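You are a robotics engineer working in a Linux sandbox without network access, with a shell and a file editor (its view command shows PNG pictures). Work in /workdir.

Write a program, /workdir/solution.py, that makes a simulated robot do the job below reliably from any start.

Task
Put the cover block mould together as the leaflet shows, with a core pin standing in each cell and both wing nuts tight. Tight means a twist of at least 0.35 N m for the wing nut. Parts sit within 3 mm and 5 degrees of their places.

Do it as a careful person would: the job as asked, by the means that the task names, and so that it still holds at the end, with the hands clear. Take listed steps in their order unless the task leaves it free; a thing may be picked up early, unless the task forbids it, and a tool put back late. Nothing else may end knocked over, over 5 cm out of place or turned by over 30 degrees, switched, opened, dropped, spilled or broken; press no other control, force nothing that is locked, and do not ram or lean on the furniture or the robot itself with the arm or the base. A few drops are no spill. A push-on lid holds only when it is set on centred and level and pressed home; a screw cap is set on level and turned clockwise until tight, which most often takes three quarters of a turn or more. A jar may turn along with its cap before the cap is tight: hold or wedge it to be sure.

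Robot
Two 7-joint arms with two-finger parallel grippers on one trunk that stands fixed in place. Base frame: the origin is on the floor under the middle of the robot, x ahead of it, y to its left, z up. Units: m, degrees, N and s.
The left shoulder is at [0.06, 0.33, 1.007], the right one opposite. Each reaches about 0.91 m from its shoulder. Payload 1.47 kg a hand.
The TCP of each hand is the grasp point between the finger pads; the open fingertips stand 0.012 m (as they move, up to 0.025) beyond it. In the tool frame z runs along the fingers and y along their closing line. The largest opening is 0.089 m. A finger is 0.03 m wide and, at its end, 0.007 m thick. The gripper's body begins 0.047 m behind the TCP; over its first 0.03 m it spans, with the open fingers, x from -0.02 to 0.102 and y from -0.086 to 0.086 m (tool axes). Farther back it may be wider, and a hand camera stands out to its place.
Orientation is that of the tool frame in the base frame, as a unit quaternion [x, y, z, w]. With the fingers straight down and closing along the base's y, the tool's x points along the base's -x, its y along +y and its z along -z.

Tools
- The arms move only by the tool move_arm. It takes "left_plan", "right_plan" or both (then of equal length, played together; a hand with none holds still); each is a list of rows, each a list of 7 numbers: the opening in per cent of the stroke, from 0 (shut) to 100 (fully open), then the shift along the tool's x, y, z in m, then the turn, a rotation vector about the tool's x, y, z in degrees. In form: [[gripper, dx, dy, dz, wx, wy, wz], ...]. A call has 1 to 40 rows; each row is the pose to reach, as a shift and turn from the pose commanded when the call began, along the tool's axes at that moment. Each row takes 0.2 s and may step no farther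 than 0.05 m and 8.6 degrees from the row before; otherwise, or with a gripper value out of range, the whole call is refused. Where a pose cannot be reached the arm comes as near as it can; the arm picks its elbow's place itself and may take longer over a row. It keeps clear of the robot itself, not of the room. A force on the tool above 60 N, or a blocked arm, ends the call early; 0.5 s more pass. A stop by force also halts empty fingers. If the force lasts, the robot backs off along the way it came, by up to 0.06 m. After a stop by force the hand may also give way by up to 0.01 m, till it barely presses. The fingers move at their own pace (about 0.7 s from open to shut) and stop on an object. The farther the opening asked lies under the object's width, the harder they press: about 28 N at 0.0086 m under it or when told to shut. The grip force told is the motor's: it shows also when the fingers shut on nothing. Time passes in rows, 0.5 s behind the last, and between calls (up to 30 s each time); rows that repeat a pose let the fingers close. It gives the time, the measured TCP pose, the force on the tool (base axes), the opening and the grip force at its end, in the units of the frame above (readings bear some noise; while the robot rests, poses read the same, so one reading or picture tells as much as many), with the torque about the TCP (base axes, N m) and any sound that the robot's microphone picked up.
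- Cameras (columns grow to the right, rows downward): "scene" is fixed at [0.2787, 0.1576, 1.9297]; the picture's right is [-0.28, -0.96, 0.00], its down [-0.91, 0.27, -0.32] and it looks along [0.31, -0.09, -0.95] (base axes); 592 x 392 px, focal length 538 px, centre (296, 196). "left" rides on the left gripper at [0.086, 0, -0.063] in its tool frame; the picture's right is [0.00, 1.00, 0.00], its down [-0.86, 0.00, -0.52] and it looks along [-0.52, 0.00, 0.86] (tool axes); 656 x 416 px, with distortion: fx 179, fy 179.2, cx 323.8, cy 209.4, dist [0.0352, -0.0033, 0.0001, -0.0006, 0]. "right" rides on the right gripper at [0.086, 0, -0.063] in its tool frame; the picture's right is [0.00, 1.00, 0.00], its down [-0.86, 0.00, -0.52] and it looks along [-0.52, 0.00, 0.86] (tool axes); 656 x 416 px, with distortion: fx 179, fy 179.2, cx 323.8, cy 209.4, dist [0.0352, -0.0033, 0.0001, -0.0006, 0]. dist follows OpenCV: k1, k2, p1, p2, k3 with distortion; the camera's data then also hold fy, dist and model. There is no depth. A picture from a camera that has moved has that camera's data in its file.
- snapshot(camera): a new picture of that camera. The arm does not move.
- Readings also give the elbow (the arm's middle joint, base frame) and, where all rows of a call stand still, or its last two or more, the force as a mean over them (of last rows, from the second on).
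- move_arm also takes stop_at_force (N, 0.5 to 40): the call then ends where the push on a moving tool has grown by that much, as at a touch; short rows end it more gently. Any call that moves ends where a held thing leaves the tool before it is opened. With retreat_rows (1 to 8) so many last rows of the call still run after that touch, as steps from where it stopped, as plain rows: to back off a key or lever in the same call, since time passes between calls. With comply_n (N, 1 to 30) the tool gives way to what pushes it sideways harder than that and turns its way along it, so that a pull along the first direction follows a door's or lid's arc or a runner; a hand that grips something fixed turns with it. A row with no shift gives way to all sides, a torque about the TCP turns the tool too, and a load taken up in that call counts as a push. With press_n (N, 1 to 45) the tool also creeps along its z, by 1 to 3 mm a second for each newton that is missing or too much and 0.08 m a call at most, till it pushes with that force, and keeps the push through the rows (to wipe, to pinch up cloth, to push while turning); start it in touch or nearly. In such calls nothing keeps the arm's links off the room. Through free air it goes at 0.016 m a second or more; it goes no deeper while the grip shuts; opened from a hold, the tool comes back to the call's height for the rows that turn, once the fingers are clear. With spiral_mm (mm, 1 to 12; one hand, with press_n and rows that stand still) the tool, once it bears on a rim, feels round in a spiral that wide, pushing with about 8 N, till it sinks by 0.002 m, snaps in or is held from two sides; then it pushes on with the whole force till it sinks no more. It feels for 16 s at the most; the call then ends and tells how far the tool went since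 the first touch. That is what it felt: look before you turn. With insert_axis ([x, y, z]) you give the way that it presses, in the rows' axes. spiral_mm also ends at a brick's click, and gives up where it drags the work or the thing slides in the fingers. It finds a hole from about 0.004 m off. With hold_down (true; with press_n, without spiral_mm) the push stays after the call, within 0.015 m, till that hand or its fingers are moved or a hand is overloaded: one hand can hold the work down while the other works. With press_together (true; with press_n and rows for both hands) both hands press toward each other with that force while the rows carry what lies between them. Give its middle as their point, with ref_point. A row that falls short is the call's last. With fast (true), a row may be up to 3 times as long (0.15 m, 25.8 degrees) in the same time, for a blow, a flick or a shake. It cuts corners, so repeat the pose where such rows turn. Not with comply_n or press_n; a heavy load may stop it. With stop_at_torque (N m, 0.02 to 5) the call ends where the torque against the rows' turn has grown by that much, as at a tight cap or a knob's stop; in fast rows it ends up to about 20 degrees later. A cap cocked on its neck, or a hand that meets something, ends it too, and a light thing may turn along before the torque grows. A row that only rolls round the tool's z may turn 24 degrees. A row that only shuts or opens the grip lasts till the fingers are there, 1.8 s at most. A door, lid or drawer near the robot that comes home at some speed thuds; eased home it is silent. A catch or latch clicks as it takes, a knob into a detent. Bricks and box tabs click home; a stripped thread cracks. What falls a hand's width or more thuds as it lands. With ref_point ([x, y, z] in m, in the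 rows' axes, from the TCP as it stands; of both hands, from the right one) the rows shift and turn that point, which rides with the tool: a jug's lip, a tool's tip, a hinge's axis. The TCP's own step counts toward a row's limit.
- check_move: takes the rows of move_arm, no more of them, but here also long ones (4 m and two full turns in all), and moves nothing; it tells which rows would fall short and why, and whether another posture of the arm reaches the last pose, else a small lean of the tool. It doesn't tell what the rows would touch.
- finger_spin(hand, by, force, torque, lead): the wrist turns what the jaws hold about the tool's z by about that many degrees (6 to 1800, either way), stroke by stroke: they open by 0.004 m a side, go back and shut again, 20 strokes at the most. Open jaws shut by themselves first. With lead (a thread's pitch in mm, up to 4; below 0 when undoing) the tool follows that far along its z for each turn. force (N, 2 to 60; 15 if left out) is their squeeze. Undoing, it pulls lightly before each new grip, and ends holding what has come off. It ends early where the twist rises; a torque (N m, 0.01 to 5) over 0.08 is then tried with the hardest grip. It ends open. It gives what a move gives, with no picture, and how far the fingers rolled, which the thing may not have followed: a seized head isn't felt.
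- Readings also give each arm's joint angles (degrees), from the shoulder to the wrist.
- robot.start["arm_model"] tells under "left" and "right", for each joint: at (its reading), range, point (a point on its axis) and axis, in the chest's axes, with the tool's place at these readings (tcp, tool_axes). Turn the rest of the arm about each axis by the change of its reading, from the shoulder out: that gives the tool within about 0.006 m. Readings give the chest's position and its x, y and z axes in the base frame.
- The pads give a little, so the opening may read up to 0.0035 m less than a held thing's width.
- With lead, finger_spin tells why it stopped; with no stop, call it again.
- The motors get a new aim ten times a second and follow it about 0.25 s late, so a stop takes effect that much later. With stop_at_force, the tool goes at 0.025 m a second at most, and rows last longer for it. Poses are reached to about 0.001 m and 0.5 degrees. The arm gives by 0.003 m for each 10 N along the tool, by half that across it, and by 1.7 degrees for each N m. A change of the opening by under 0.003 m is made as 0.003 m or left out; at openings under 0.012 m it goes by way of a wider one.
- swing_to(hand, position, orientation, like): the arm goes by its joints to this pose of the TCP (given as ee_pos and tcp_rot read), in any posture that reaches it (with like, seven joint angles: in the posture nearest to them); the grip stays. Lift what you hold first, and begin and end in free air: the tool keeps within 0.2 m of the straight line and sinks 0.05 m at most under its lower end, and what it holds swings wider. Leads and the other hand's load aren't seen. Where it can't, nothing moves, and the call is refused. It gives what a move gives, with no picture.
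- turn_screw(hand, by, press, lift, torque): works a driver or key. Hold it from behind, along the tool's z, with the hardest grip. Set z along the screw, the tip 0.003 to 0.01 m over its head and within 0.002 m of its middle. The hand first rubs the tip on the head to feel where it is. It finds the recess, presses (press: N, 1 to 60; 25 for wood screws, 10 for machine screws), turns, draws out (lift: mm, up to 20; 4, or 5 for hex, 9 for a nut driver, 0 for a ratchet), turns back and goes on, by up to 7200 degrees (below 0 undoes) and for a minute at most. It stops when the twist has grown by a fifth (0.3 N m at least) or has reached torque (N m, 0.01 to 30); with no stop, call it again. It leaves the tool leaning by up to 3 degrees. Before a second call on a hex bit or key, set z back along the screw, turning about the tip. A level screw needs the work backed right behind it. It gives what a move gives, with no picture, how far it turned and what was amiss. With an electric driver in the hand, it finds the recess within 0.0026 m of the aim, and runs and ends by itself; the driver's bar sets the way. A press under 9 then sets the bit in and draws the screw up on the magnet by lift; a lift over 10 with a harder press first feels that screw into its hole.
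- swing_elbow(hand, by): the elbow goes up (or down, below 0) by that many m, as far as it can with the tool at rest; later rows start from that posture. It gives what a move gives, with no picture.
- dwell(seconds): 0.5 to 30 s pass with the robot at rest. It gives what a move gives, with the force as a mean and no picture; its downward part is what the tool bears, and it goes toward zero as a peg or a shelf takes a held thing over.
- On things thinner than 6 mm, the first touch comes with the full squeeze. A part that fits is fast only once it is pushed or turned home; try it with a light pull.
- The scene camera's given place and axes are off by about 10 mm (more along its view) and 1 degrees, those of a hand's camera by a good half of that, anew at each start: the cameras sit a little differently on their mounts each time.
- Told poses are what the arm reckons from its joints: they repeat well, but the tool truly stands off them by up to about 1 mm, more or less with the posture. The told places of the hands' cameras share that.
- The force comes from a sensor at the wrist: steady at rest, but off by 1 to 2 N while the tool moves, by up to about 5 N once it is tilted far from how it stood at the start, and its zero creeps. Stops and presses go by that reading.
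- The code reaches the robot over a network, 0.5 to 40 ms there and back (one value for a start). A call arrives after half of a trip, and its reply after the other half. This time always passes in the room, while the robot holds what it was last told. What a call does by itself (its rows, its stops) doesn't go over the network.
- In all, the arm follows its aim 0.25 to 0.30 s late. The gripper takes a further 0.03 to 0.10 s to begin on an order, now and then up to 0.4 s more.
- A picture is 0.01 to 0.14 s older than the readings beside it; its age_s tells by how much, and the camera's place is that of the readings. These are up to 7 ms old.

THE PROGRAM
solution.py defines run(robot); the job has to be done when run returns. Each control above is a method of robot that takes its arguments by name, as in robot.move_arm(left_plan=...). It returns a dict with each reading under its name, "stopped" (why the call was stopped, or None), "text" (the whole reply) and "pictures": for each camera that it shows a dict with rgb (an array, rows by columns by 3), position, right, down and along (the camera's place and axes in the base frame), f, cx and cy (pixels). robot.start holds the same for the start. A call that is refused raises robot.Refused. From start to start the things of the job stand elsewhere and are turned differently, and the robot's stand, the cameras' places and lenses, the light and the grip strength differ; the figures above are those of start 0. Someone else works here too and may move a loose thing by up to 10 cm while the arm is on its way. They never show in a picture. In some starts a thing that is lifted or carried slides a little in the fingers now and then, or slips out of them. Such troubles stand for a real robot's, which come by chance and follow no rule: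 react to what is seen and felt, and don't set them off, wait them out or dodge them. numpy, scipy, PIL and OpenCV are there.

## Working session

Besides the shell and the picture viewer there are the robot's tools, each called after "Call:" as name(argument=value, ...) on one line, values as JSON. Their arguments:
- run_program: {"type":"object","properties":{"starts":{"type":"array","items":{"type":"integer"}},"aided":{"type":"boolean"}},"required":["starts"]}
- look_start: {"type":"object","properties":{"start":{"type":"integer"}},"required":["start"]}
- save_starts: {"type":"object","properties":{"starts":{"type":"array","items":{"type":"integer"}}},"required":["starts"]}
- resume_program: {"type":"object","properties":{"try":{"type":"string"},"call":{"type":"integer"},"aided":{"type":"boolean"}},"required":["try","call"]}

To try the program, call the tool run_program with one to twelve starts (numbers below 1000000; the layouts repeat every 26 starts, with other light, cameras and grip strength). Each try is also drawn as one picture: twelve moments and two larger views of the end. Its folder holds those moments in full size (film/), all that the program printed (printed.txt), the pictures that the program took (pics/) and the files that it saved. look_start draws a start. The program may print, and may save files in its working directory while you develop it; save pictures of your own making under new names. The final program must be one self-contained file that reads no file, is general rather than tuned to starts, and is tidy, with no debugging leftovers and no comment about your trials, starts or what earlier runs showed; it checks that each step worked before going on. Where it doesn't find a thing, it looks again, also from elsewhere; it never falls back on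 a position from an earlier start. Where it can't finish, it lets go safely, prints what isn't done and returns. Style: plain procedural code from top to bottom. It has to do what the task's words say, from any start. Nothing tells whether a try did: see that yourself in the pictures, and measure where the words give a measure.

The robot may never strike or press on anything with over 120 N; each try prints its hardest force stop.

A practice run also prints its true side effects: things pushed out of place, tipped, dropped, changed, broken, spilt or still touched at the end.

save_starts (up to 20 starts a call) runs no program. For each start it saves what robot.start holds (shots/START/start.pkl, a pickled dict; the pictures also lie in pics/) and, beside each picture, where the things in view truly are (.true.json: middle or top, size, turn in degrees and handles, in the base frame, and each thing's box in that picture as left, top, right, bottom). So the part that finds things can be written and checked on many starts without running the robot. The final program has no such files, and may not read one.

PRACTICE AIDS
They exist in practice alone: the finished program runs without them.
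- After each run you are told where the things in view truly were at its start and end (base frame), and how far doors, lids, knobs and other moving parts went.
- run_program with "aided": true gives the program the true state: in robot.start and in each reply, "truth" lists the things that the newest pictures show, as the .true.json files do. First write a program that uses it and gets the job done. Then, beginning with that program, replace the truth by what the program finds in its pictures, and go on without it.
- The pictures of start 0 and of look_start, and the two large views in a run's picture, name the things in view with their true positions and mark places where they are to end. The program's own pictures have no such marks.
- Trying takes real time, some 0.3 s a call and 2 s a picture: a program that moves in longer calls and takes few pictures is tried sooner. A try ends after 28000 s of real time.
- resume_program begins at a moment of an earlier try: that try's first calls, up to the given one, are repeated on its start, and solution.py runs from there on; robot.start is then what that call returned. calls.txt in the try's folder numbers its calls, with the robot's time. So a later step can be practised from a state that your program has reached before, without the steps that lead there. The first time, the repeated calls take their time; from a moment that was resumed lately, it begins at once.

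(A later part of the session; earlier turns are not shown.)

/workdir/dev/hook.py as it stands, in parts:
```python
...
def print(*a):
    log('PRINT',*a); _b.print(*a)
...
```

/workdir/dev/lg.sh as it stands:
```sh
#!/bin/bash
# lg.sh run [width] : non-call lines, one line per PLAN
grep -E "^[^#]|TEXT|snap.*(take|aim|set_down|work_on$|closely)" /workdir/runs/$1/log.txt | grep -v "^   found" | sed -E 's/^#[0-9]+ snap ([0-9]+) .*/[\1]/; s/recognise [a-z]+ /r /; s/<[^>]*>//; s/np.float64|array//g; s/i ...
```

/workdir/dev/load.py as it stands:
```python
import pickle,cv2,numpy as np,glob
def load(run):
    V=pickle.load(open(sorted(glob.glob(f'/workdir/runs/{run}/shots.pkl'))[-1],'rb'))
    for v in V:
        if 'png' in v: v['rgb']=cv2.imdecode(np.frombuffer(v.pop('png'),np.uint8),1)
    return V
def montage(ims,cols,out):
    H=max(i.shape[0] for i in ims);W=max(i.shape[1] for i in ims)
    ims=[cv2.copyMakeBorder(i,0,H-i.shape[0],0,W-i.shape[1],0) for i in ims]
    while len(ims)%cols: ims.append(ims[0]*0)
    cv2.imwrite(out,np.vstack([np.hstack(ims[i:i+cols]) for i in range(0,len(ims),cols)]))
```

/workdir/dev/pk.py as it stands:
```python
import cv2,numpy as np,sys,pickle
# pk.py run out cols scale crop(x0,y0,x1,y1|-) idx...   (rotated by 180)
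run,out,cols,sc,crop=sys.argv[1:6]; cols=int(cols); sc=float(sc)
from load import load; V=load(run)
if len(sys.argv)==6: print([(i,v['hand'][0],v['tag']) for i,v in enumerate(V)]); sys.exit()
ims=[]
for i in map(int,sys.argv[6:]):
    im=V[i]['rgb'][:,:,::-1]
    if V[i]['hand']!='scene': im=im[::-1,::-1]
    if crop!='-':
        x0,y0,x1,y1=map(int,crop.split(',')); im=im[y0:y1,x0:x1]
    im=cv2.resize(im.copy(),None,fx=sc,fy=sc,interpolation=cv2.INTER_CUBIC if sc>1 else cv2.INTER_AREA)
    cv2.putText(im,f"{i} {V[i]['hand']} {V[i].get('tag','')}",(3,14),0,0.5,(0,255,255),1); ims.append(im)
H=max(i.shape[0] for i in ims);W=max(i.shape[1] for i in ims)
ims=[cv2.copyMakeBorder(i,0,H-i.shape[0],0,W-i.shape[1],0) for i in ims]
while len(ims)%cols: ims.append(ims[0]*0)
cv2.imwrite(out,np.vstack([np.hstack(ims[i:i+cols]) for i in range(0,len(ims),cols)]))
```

```bash
cd /workdir; head -5 runs/016_start6/log.txt | cut -c1-330; grep "^START" tmp/truth.txt | sed 's/cam.* L/L/' | cut -c1-140 | awk 'NR%3==1'; head -8 runs/013_start6/log.txt | cut -c1-200; for s in 0 2 3 4; do dev/lg.sh 016_start$s | grep "nut" | sed 's/PLAN nut ([^)]*)//' | cut -c1-330; done
```

```text
#1 t2 survey/find_plate/park/travel l [0.3597, 0.2776, 1.0574] SW err[-0.3  0.5 -0.6] 0.3d sr0.375,-127 dj2  F[0.0, 0.1, 0.0] M[0.0, 0.0, 0.01] gap88.8/0.0 j[12, -34, -1, 133, 0, 81, -126]
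#2 t3 survey/find_plate/park/travel l [0.2994, 0.36, 1.0699] SW err[-0.6  0.3 -0.1] 0.2d sr0.351,-100 dj1  F[-0.1, -0.2, 0.0] M[0.02, -0.02, 0.0] gap88.8/0.1 j[-8, -47, 1, 138, 0, 89, -100]
#3 t4 survey/find_plate/park/travel r [0.3623, -0.1757, 1.0885] SW err[29.8 76.1  9.3] 30.0d sr0.422,137 dj18 TEXT the right forearm leant on something, up to 41 N | stops so far: 1  F[-0.2, -0.3, -0.2] M[0.05, -0.01, 0.0] gap88.8/0.2 j[31, -27, -3, 122, -1, 84, -136] STOP ght hand): the arm was blocked; the commanded pose is no
PRINT Stopped: the right hand was stopped on its way
#4 t6 park/travel r [0.3601, -0.1812, 1.087] SW err[28.9 86.5  7.7] 33.5d sr0.419,136 dj21 TEXT the right forearm leant on something, up to 31 N | hardest press of base, trunk or arm so far: 31 N | stops so far: 2  F[0.0, 0.1, 0.0] M[-0.01, -0.01, 0.0] gap88.8/0.0 j[24, -27, 2, 123, 1, 85, -136] STOP ght hand): the arm was block
START 0 L [0.3614, 0.1518, 1.1129] [-0.002, 1.0, 0.0, -0.001] R [0.2627, -0.5423, 1.0909] [0.0, 1.0, 0.0, 0.0] 179.0 179.0
START 3 L [0.3572, 0.1611, 1.0893] [0.0, 1.0, 0.0, 0.001] R [0.4118, -0.2096, 1.0671] [0.0, 1.0, -0.001, 0.0] 179.0 179.0
START 6 L [0.4201, 0.1945, 1.046] [0.002, 1.0, -0.001, 0.001] R [0.369, -0.1304, 1.0896] [0.0, 1.0, 0.001, 0.0] 179.0 179.0
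START 9 L [0.4482, 0.1155, 1.0301] [-0.001, 1.0, 0.0, 0.0] R [0.2442, -0.5583, 1.0456] [0.0, 1.0, 0.001, 0.0] 179.0 179.0
START 12 L [0.4476, 0.1175, 1.059] [0.0, 1.0, 0.0, 0.0] R [0.2421, -0.5593, 1.0493] [-0.002, 1.0, 0.002, 0.0] 179.0 179.0
START 15 L [0.4402, 0.1427, 1.0603] [0.0, 1.0, 0.0, 0.0] R [0.3542, -0.1675, 1.1155] [0.001, 1.0, 0.0, 0.001] 179.0 179.0
START 18 L [0.3774, 0.1062, 1.0836] [0.0, 1.0, 0.0, 0.0] R [0.4461, -0.2937, 1.0464] [0.002, 1.0, 0.0, 0.0] 179.0 179.0
START 21 L [0.3654, 0.1416, 1.0928] [0.0, 1.0, 0.0, 0.0] R [0.4167, -0.2, 1.0283] [0.0, 1.0, -0.001, -0.001] 179.0 179.0
START 24 L [0.3814, 0.0899, 1.0887] [0.001, 1.0, 0.0, 0.0] R [0.3889, -0.2511, 1.1125] [0.001, 1.0, 0.001, 0.0] 179.0 179.0
#1 snap 0 left 
#2 snap 1 right 
#3 snap 2 scene 
#4 t2 trav/swing l [0.4032, 0.2182, 1.0494] SW err[ 0.3  0.1 -0. ] 0.3d sr0.405,-153 dj1  F[0.1, -0.2, 0.2] M[0.02, 0.0, 0.0] gap88.8/0.0 j[19, -23, -1, 126, 0, 77, -152]
#5 t4 trav/swing l [0.3006, 0.3595, 1.0703] SW err[ 0.6 -0.5  0.3] 0.3d sr0.351,-120 dj0  F[0.2, -0.2, 0.0] M[0.03, 0.02, 0.01] gap88.8/0.1 j[-7, -47, 0, 138, 0, 89, -120]
#6 t5 trav/swing r [0.3559, -0.1809, 1.0855] SW err[ 7.3 17.1  1.7] 5.1d sr0.413,139 dj4 TEXT the right forearm leant on something, up to 26 N | stops so far: 1  F[0.0, 0.0, 0.1] M[0.0, 0.0, -0.01] ga
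#7 t7 trav/swing r [0.3559, -0.1924, 1.0834] SW err[ 55.9 167.6  13.4] 49.8d sr0.410,138 dj30 TEXT the right forearm leant on something, up to 40 N | hardest press of base, trunk or arm so far: 39 N |
#8 t8 trav/swing l [0.3251, 0.3466, 1.0617] SW err[-0.4  0.2  0.1] 0.1d sr0.355,-120 dj0 TEXT hardest press of base, trunk or arm so far: 39 N | stops so far: 2  F[0.2, 0.0, -0.1] M[0.01, 0.03, 0.0] g
 ('left', 21, (.067), ([-., ., 0]), ([.633, .163, .798])) None [41] r .87 .93 [42] r .90 .87 ih [-.1 -.2 .4] [-. 1.2 0] plate .66 [-.1 -.3 0] [. . .09] nut short -3.6 twists [.12 .1 .33 .38 .42 .4 .42 .49 .53 .69 .67] strokes 11 [43] r .44 .06 SITS False 
 None ('right', 49, (.067), ([-4., -7., 0]), ([.528, -.06 , .737])) [44] r .87 .81 [45] r .96 .86 ih [-.2 . .2] [-. .6 0] 
 ('right', 23, (.067), ([-., ., 0]), ([.646, -.027, .798])) None [46] r .92 .84 [47] r .95 .77 ih [-.1 .1 .6] [. .4 -0] plate .97 [. -.1 0] [. . -.03] nut short -4.5 twists [.11 .3 .3 .38 .32 .46 .46 .41 .52 .66 .71] strokes 11 [48] r .49 .11 SITS False 
 None ('left', 106, (.067), ([-3., -37., 0]), ([.604, .202, .75 ])) [41] r .85 .68 [42] r .98 .38 ih [-. -.4 .1] [.1 -.7 -0] 
 ('left', 25, (.067), ([., ., -0]), ([.647, .099, .811])) None [43] r .98 .95 [44] r .95 .91 ih [-.1 -.4 -.5] [. 1. 0] plate .94 [-.4 -.7 0] [. . -.09] nut short -1.3 twists [.22 .23 .29 .28 .26 .32 .28 .43] twists [.37 .28 .45 .52 .61 .65] strokes 15 [45] r .59 .24 SITS False 
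 None ('right', 95, (.024), ([-., -., 0]), ([.618, -.358, .75 ])) [46] r .88 .97 [47] r .65 .99 ih [-.4 -.5 1] [-. 1. -.1] 
 ('right', 24, (.067), ([-., -., 0]), ([.652, -.093, .811])) None [48] r .98 1.0 [49] r .98 .99 ih [-.9 -.3 .7] [-. .7 0] plate .96 [-.1 -.3 0] [. . .01] nut short -2.4 twists [.22 .21 .32 .26 .26 .28 .28 .34 .43 .32] twists [.46 .39 .42 .59 .68] strokes 15 [50] r .73 .30 sits [-.1 .5 -.3] [1.3 -.4 -.9] SITS True 
 ('left', 19, (.067), ([-., -., 0]), ([.66 , .144, .809])) None [41] r .96 .99 [42] r .96 .98 ih [-.6 -.1 .7] [. 1.8 -0] plate .72 [.7 .7 0] [. . -.05] nut short -3.1 twists [.2] twists [.2 .18 .18 .25 .39 .37 .37 .57 .44 .64] strokes 13 [43] r .62 .30 sits [.1 .1 -.1] [1.8 .4 .4] SITS True 
 None ('right', 52, (.067), ([1., -11., 0]), ([.606, -.31 , .748])) [44] r .95 .97 [45] r 1.0 .99 ih [-.9 .1 .9] [-. . -0] 
 ('right', 22, (.067), ([-., ., 0]), ([.654, -.047, .809])) None [46] r .95 .99 [47] r .98 .92 ih [-1.5 . .9] [. -.3 -0] plate .81 [-.8 -.1 0] [. . -.17] nut short -3.9 twists [.2] twists [.21 .19 .19 .44 .46 .47 .46 .42 .64 .68] strokes 13 [48] r .60 .44 sits [-. -.2 -.4] [1.2 .2 -1] SITS True 
 ('left', 23, (.074), ([-., -., 0]), ([.637, .239, .806])) None [41] r .93 1.0 [42] r .97 .99 ih [-.5 .1 1.2] [. 1.6 -0] plate .9 [.1 -.4 0] [. . -.02] nut short -3.8 twists [.32 .28 .3 .27 .26 .33 .44 .52 .46 .59 .6 ] strokes 14 [43] r .48 .45 sits [-.2 -.3 -.1] [.8 -.3 1.5] SITS True 
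 None ('left', 101, (.024), ([-2., -15., 0]), ([.505, .028, .737])) [44] r .81 .97 
 PRINT Setback: a nut was not gripped [45] [46] [47] 
 None ('left', 101, (.024), ([-2., -15., 0]), ([.505, .028, .737])) [48] r .89 .99 [49] r .87 .91 ih [-1.3 .2 1.9] [-. -. 0] 
 ('left', 25, (.074), ([., ., -0]), ([.668, .022, .806])) None [50] r .97 1.0 [51] r .90 .86 ih [-.8 -.1 1.2] [-. .1 0] plate .61 [-.1 -. 0] [. . .08] nut short -3.4 twists [.21 .34 .32 .31 .27 .25 .28 .39 .44 .44 .62 .7 ] strokes 14 [52] r .58 .44 sits [-.1 -.4 0] [.7 .5 1] SITS True 
```

View /workdir/runs/016_start6/film.png

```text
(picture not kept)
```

```bash
cd /workdir && grep " r \[" runs/013_start6/log.txt | sed -E 's/ t[0-9]+ [^ ]* r//; s/SW err.*dj[0-9]+//; s/hardest press[^|]*\|//; s/F\[.*j\[/j[/; s/TEXT//; s/stops so far: 2//' | cut -c1-130 | awk 'NR<4||NR%2==0||/leant/'; python3 - <<'E'
import pickle,numpy as np
C=pickle.load(open('tmp/cal2.pkl','rb'))
for r,c in C.items():
    p=c['plate']; print(r[9:],p[:2,3].round(2),round(np.degrees(np.arctan2(p[1,0],p[0,0]))),'sh u',round((np.array([.06,-.33,0])-p[:3,3])@p[:3,0],3),end=' | ')
import json,glob
print()
for n in range(26):
    T=[t for f in glob.glob(f'shots/{n}/pics/*.true.json') for t in json.load(open(f))['things']]
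    P={tuple(t['centre']):t for t in T if t['name']=='core pin'}; t=list(P.values())[0]; s=t['size'][2]/.076
    a=np.radians(t['yaw']); u=np.array([np.cos(a),np.sin(a),0]); print(n,round((np.array([.06,-.33,0])-np.mean(list(P),0))@u+.265,2),end=' | ')
E
```

```text
#6 [0.3559, -0.1809, 1.0855]   the right forearm leant on something, up to 26 N | stops so far: 1  j[28, -29, -1, 124, 0, 84, -138
#7 [0.3559, -0.1924, 1.0834]   the right forearm leant on something, up to 40 N |    j[23, -29, 1, 125, 1, 84, -138] STOP stopped 
#38 [0.3948, -0.1315, 1.0615]      j[31, -19, 0, 121, 0, 76, -135]
#39 [0.4879, 0.0138, 1.0089]      j[34, 7, 5, 103, 0, 61, -133]
#42 [0.5897, 0.144, 0.8973]      j[41, 35, 2, 89, -1, 31, -90]
#46 [0.587, 0.1544, 0.9065]      j[43, 38, 0, 80, 0, 42, 20]
#50 [0.5704, 0.1976, 0.9168]      j[52, 49, -2, 59, -18, 61, 150]
#53 [0.6829, 0.0066, 0.9773]      j[28, 37, 0, 68, 0, 60, 118]
#56 [0.4653, 0.077, 0.9774]      j[45, 20, 1, 89, 0, 71, 98]
#59 [0.4968, -0.2037, 0.9767]      j[27, -3, -11, 119, 0, 64, 78]
#63 [0.7215, -0.2096, 0.9774]      j[10, 33, 1, 72, 0, 65, 98]
#66 [0.4633, -0.3017, 1.0341]      j[3, -17, 1, 125, 1, 69, 102]
0 [0.64 0.07] -86 sh u 0.356 | 16 [ 0.64 -0.37] -103 sh u 0.098 | 20 [ 0.69 -0.03] -99 sh u 0.39 | 1 [0.63 0.03] -86 sh u 0.319 | 10 [0.67 0.05] -86 sh u 0.34 | 11 [0.65 0.1 ] -86 sh u 0.383 | 12 [ 0.69 -0.06] -96 sh u 0.335 | 2 [0.65 0.  ] -89 sh u 0.319 | 3 [0.66 0.05] -92 sh u 0.397 | 4 [0.65 0.13] -82 sh u 0.372 | 5 [0.64 0.07] -84 sh u 0.342 | 6 [0.63 0.21] -89 sh u 0.525 | 7 [ 0.68 -0.03] -90 sh u 0.3 | 8 [ 0.64 -0.02] -91 sh u 0.322 | 9 [ 0.62 -0.02] -92 sh u 0.332 | 
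0 0.36 | 1 0.32 | 2 0.32 | 3 0.4 | 4 0.37 | 5 0.34 | 6 0.53 | 7 0.31 | 8 0.32 | 9 0.33 | 10 0.34 | 11 0.38 | 12 0.33 | 13 0.28 | 14 0.33 | 15 0.44 | 16 0.09 | 17 0.23 | 18 0.28 | 19 0.39 | 20 0.39 | 21 0.28 | 22 0.38 | 23 0.25 | 24 0.31 | 25 0.34 | 
```

```bash
cd /workdir/dev && python3 pk.py 013_start6 ../tmp/a.png 2 1 - 1 3 4 24
```

```text
(no output)
```

View /workdir/tmp/a.png

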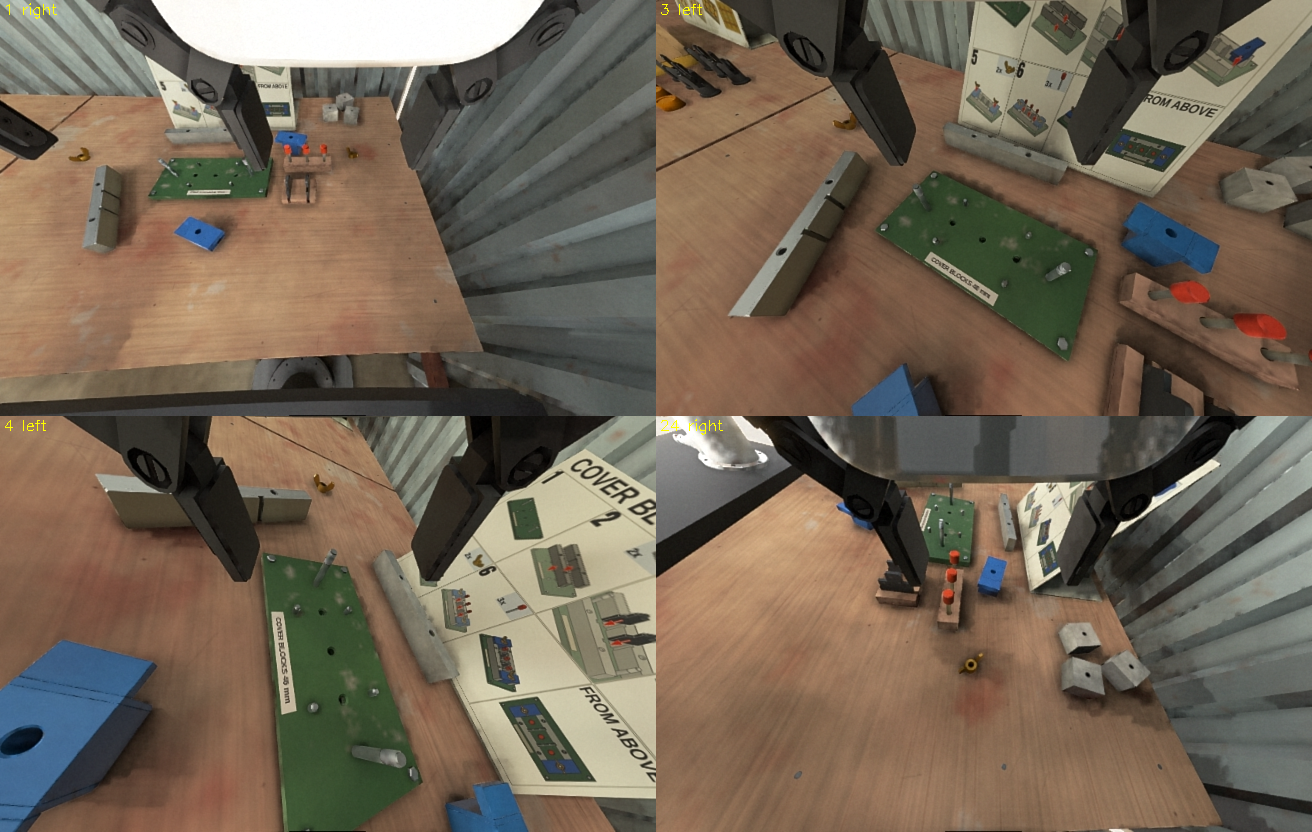

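```bash
cd /workdir && cat build.sh && wc -l src/*.py && cat src/p1_shapes.py
```

```text
#!/bin/bash
# build.sh dev|final
cd /workdir
if [ "$1" = final ]; then cat src/p*.py | grep -v '# dev$' > solution.py; else cat src/p*.py dev/hook.py > solution.py; fi
python3 -m py_compile solution.py && wc -l solution.py
  252 src/p1_shapes.py
  382 src/p2_vision.py
  198 src/p3_motion.py
  154 src/p4_survey.py
  126 src/p5_plan.py
  234 src/p6_job.py
 1346 total
"""Puts the cover block mould together: sides, dividers, end blocks, wing nuts, core pins.

Things are found by colour and outline in the hand cameras, which are first calibrated on the
mould's base plate. Poses are 4 x 4 matrices in the base frame, in metres and degrees.
"""
from functools import cache
from itertools import islice, product

import cv2
import numpy as np
from scipy.optimize import linear_sum_assignment
from scipy.spatial import ConvexHull
from scipy.spatial.transform import Rotation

HANDS = ("left", "right")
UP = np.array([0.0, 0.0, 1.0])

# The robot.
SHOULDER = {"left": np.array([0.06, 0.33, 1.007]), "right": np.array([0.06, -0.33, 1.007])}
UPPER_ARM, FOREARM = 0.2977, 0.3512
WRIST_BEHIND, WRIST_ASIDE = 0.247, 0.076
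STRETCH_RANGE = (0.25, 0.644)
ROLL_LIMIT, LEAN_LIMIT = 160.0, 62.0
STROKE = 0.0887
CAMERA_AT = np.array([0.086, 0.0, -0.063])
CLEAR_SIGHT = np.array([-0.34, 0.0, 0.94])

# The mould's proportions in millimetres; its true size is measured.
PLATE_THICKNESS = 16.0
CELL_PITCH = 56.0
STUD_X, STUD_HEIGHT = 103.0, 62.0
THREAD_PITCH = 1.5
RACK_FLOOR, RACK_SLOT_X, RACK_HOLE_PITCH, RACK_HOLE_DEPTH = 6.0, 25.0, 50.0, 22.0
BLOCK_HEIGHT = 49.6
PIN_DEPTH = 12.0

# The leaflet's steps in order: each part's places on the plate as (x, y, z, heading).
PLACES = {
    "side": [(0, 36, 0, 180), (0, -36, 0, 0)],
    "divider": [(-CELL_PITCH / 2, 0, 0, 0), (CELL_PITCH / 2, 0, 0, 0)],
    "block": [(-STUD_X, 0, 0, 0), (STUD_X, 0, 0, 0)],
    "nut": [(-STUD_X, 0, BLOCK_HEIGHT, 0), (STUD_X, 0, BLOCK_HEIGHT, 0)],
    "pin": [(-CELL_PITCH, 0, -PIN_DEPTH, 0), (0, 0, -PIN_DEPTH, 0), (CELL_PITCH, 0, -PIN_DEPTH, 0)],
}
# How far above its place a part first meets the mould, and the turn after which it looks the same.
ENTRY = {"side": 12.0, "divider": 40.0, "block": STUD_HEIGHT, "nut": STUD_HEIGHT - BLOCK_HEIGHT, "pin": PIN_DEPTH}
SYMMETRY = {"side": 360, "divider": 180, "block": 180, "nut": 180, "pin": 30}

# Where a part can be held: the camera's heading on the part, the width between the pads,
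# the point held, and how far the fingertips reach beyond that point.
WING_SPAN, HUB_WIDTH = 50.6, 22.0
HOLDS = {
    "side": [(0, 22, (0, 0, 26), 12)],
    "divider": [(90, 6, (0, 0, 50), 9), (0, 26, (0, 0, 52), 7)],
    "block": [(90, 44, (0, y, 35), 12) for y in (0, -18, 18)],
    "nut": [(90, WING_SPAN, (0, 0, 17), 10), (0, 4.2, (-19, 0, 20), 5), (0, 4.2, (19, 0, 20), 5)],
    "pin": [(heading, 18, (0, 0, 66), 9) for heading in range(0, 180, 30)],
}
# How a part may lie when it has fallen over, and from what tilt it drops back onto its foot.
FALLEN = {"side": [(90, 0, 0), (-90, 0, 0)], "divider": [(0, 90, 0)], "pin": [(0, 85, 0)],
          "block": [(0, 90, 0), (59, 0, 0), (180, 0, 0)], "nut": [(108, 0, 0)]}
SELF_RIGHTING = {"block": [(0, 25, 0), (25, 0, 0)], "nut": [(25, 0, 0)]}
HOVER = 0.06
OVER_MOULD = 0.095
SNUG_TWIST, TIGHT_TWIST = 0.2, 0.55

# Half the length and width of the bench top round the plate. Walls stand behind it and to its right.
BENCH = np.array([0.60, 0.42])

# What is known so far: the robot's last reply, the calibration, the shapes and the things.
world = {}


# ---------------------------------------------------------------- poses

def frame(position=(0, 0, 0), turn=(0, 0, 0)):
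    pose = np.eye(4)
    pose[:3, :3] = cv2.Rodrigues(np.radians(np.asarray(turn, float)))[0]
    pose[:3, 3] = position
    return pose


def apply(pose, points):
    return np.asarray(points) @ pose[:3, :3].T + pose[:3, 3]


def inverse(pose):
    return np.linalg.inv(pose)


def turn_of(pose):
    return Rotation.from_matrix(pose[:3, :3]).as_rotvec(degrees=True)


def moved(pose, shift=(0, 0, 0), turn=(0, 0, 0)):
    """The pose turned about its own origin and shifted, both along the base's axes."""
    result = frame(turn=turn) @ pose
    result[:3, 3] = pose[:3, 3] + shift
    return result


def raised(pose, height):
    return moved(pose, height * UP)


def enlarged(growth):
    return np.diag([1 + growth, 1 + growth, 1 + growth, 1])


def bearing(vector):
    return np.degrees(np.arctan2(vector[1], vector[0]))


def angle_between(a, b):
    return np.degrees(np.arctan2(np.linalg.norm(np.cross(a, b)), np.dot(a, b)))


def wrap(angle):
    return (angle + 180.0) % 360.0 - 180.0


def unit(vectors):
    return vectors / np.maximum(np.linalg.norm(vectors, axis=-1, keepdims=True), 1e-12)


def mm(length):
    """A length of the mould's proportions at its measured size, in metres."""
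    return np.asarray(length, float) * 0.001 * world["scale"]


# ---------------------------------------------------------------- shapes

def box(x0, x1, y0, y1, z0, z1):
    return np.array([[x, y, z] for x in (x0, x1) for y in (y0, y1) for z in (z0, z1)], float)


def ring(x, y, z, radius, corners=16):
    angle = np.arange(corners) * 2 * np.pi / corners
    return np.column_stack([x + radius * np.cos(angle), y + radius * np.sin(angle), np.full(corners, z)])


def lathe(x, y, profile):
    return np.vstack([ring(x, y, z, radius) for radius, z in profile])


def mirrored(half_thickness, outline):
    """A solid that is symmetric in x and y, from one half of its outline in (y, z)."""
    return np.array([[x, side * y, z] for x in (-half_thickness, half_thickness)
                     for side in (-1, 1) for y, z in outline], float)


def hull_planes(corners):
    planes = ConvexHull(corners).equations
    return planes[np.unique(planes.round(5), axis=0, return_index=True)[1]]


def make_shape(solids, marks=(), spacing=0.003):
    """A shape of convex solids, with points along their edges and along outlines on top faces.

    Each row of "edges" holds a point, the edge's direction and the normals of its two faces.
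    """
    planes = [hull_planes(solid) for solid in solids]
    lines = [(a, b, UP, UP) for mark in marks for a, b in zip(mark, np.roll(mark, 1, axis=0))]
    for solid in solids:
        hull = ConvexHull(solid)
        normals = hull.equations[:, :3]
        for face, neighbours in enumerate(hull.neighbors):
            for opposite, other in enumerate(neighbours):
                if other > face and normals[face] @ normals[other] < 0.9999:
                    a, b = solid[np.delete(hull.simplices[face], opposite)]
                    lines.append((a, b, normals[face], normals[other]))
    edges = []
    for a, b, first, second in lines:
        count = max(1, round(np.linalg.norm(b - a) / spacing))
        edges += [(a + (b - a) * (k + 0.5) / count, unit(b - a), first, second) for k in range(count)]
    edges = np.array(edges)
    buried = np.zeros(len(edges), bool)
    for face, other in ((2, 3), (3, 2)):
        beside = edges[:, 0] + 0.0003 * edges[:, face] - 0.0001 * edges[:, other]
        for plane in planes:
            buried |= (beside @ plane[:, :3].T + plane[:, 3]).max(axis=1) < 0
    corners = np.vstack(solids)
    return {"solids": solids, "planes": planes, "edges": edges[~buried], "corners": corners,
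            "points": np.vstack([corners, edges[:, 0]]), "half": np.ptp(corners, axis=0) / 2,
            "inner": np.vstack([(solid + solid.mean(axis=0)) / 2 for solid in solids]),
            "middle": (corners.min(axis=0) + corners.max(axis=0)) / 2,
            "radius": np.linalg.norm(np.ptp(corners, axis=0)) / 2}


def build_shapes():
    """Each thing stands upright on the origin of its frame; the plate's origin is in its top."""
    wing = [(9, 2.7), (13.2, 2.7), (21.3, 10), (25, 15), (25, 19.4), (22.5, 24.5), (16.3, 24.5), (9, 11.9)]
    tab = mirrored(3, [(13, 40), (13, 57), (10, 60)])
    slab = box(-150, 150, -70, 70, -PLATE_THICKNESS, 0)
    designs = {
        "slab": ([slab], [], 8),
        "plate": ([slab] + [lathe(x, 0, [(5, 0), (5, STUD_HEIGHT)]) for x in (-STUD_X, STUD_X)]
                  + [lathe(x, y, [(4, 0), (4, 11)]) for x in (-CELL_PITCH, CELL_PITCH) for y in (-38, 38)],
                  [[(-55, -67, 0), (55, -67, 0), (55, -53, 0), (-55, -53, 0)]], 6),
        "side": ([box(-125, 125, -11, 7, 0, 40)]
                 + [box(a, b, 7, 11, 0, 40) for a, b in ((-125, -32), (-24, 24), (32, 125))],
                 [ring(x, -2, 40, 5.5) for x in (-CELL_PITCH, CELL_PITCH)], 4),
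        "divider": ([mirrored(3, [(25.5, 0), (28.4, 3), (28.4, 40)]), tab], [], 2),
        "block": ([mirrored(22, [(20.5, 0), (24.5, 4), (24.5, 39.5)]), box(-22, 22, -46, 46, 39.5, 49.6)],
                  [ring(0, 0, 49.6, 6.2)], 3),
        "nut": ([lathe(0, 0, [(11.8, 0), (9.7, 12)])]
                + [[(side * x, y, z) for x, z in wing for y in (-2.1, 2.1)] for side in (-1, 1)],
                [ring(0, 0, 12, 5.3)], 2),
        "pin": ([lathe(0, 0, [(2.8, 0), (4, 2), (4, 56)]), lathe(0, 0, [(9, 56), (9, 74.5), (7.5, 76)])], [], 3),
        "divider pair": ([solid + [x, 0, RACK_FLOOR] for x in (-RACK_SLOT_X, RACK_SLOT_X)
                          for solid in (mirrored(3, [(28.4, 14), (28.4, 40)]), tab)], [], 2),
        "divider rack": ([box(a, b, -35, 35, 0, 20) for a, b in ((-46, -29), (-21, 21), (29, 46))], [], 10),
        "pin rack": ([box(-72, 72, -18, 18, 0, 28)], [], 10),
        "cube": ([box(-25, 25, -25, 25, 0, 40)], [], 10),
        "leaflet foot": ([box(-210, 210, -12, 12, 0, 4)], [], 50),
        "leaflet": ([[(x, y, z) for x in (-210, 210) for y, z in ((-96, 0), (45, 265), (96, 0))]], [], 10),
    }
    world["shapes"] = {kind: make_shape([mm(s) for s in solids], [mm(m) for m in marks], 0.001 * spacing)
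                       for kind, (solids, marks, spacing) in designs.items()}
    right, back = BENCH + 0.04
    world["shapes"]["walls"] = make_shape([box(right, 1, -1, 1, 0, 1), box(-1, 1, back, 1, 0, 1)], spacing=1)


def distance_to(shape, points):
    """How far points lie outside a shape; negative within it."""
    return np.min([(points @ planes[:, :3].T + planes[:, 3]).max(axis=-1) for planes in shape["planes"]], axis=0)


def fingertip(gap):
    """How far the fingertips stand beyond the TCP; they swing on links as they close."""
    return np.sqrt(0.055 ** 2 - (gap / 2 - 0.0089) ** 2) - 0.030


def gripper_solids(gap):
    """Fingers, knuckles, links and palm in the tool frame."""
    pad, tip = gap / 2, fingertip(gap)
    finger = [box(-0.015, 0.015, pad, pad + 0.007, tip - 0.018, tip),
              box(-0.016, 0.016, pad, pad + 0.012, tip - 0.042, tip - 0.018),
              np.vstack([box(-0.016, 0.016, pad, pad + 0.020, tip - 0.045, tip - 0.038),
                         box(-0.008, 0.008, pad, pad + 0.036, tip - 0.070, tip - 0.052),
                         box(-0.008, 0.008, 0.012, 0.060 + 0.6 * pad, -0.085, -0.070),
                         box(-0.018, 0.018, 0.011, 0.030, -0.085, -0.070)])]
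    return finger + [solid * [1, -1, 1] for solid in finger] + [box(-0.022, 0.022, -0.045, 0.045, -0.085, -0.047)]


@cache
def hand_shape(gap_mm):
    """The gripper with its body, the wrist and the camera on its stalk."""
    body = lathe(0, 0, [(0.034, -0.07), (0.045, -0.12), (0.055, -0.30)])
    camera = box(0.068, 0.104, -0.018, 0.018, -0.082, -0.045)
    stalk = np.vstack([camera, box(0.03, 0.05, -0.01, 0.01, -0.17, -0.14)])
    return make_shape(gripper_solids(0.001 * gap_mm) + [body, stalk], spacing=0.008)
```

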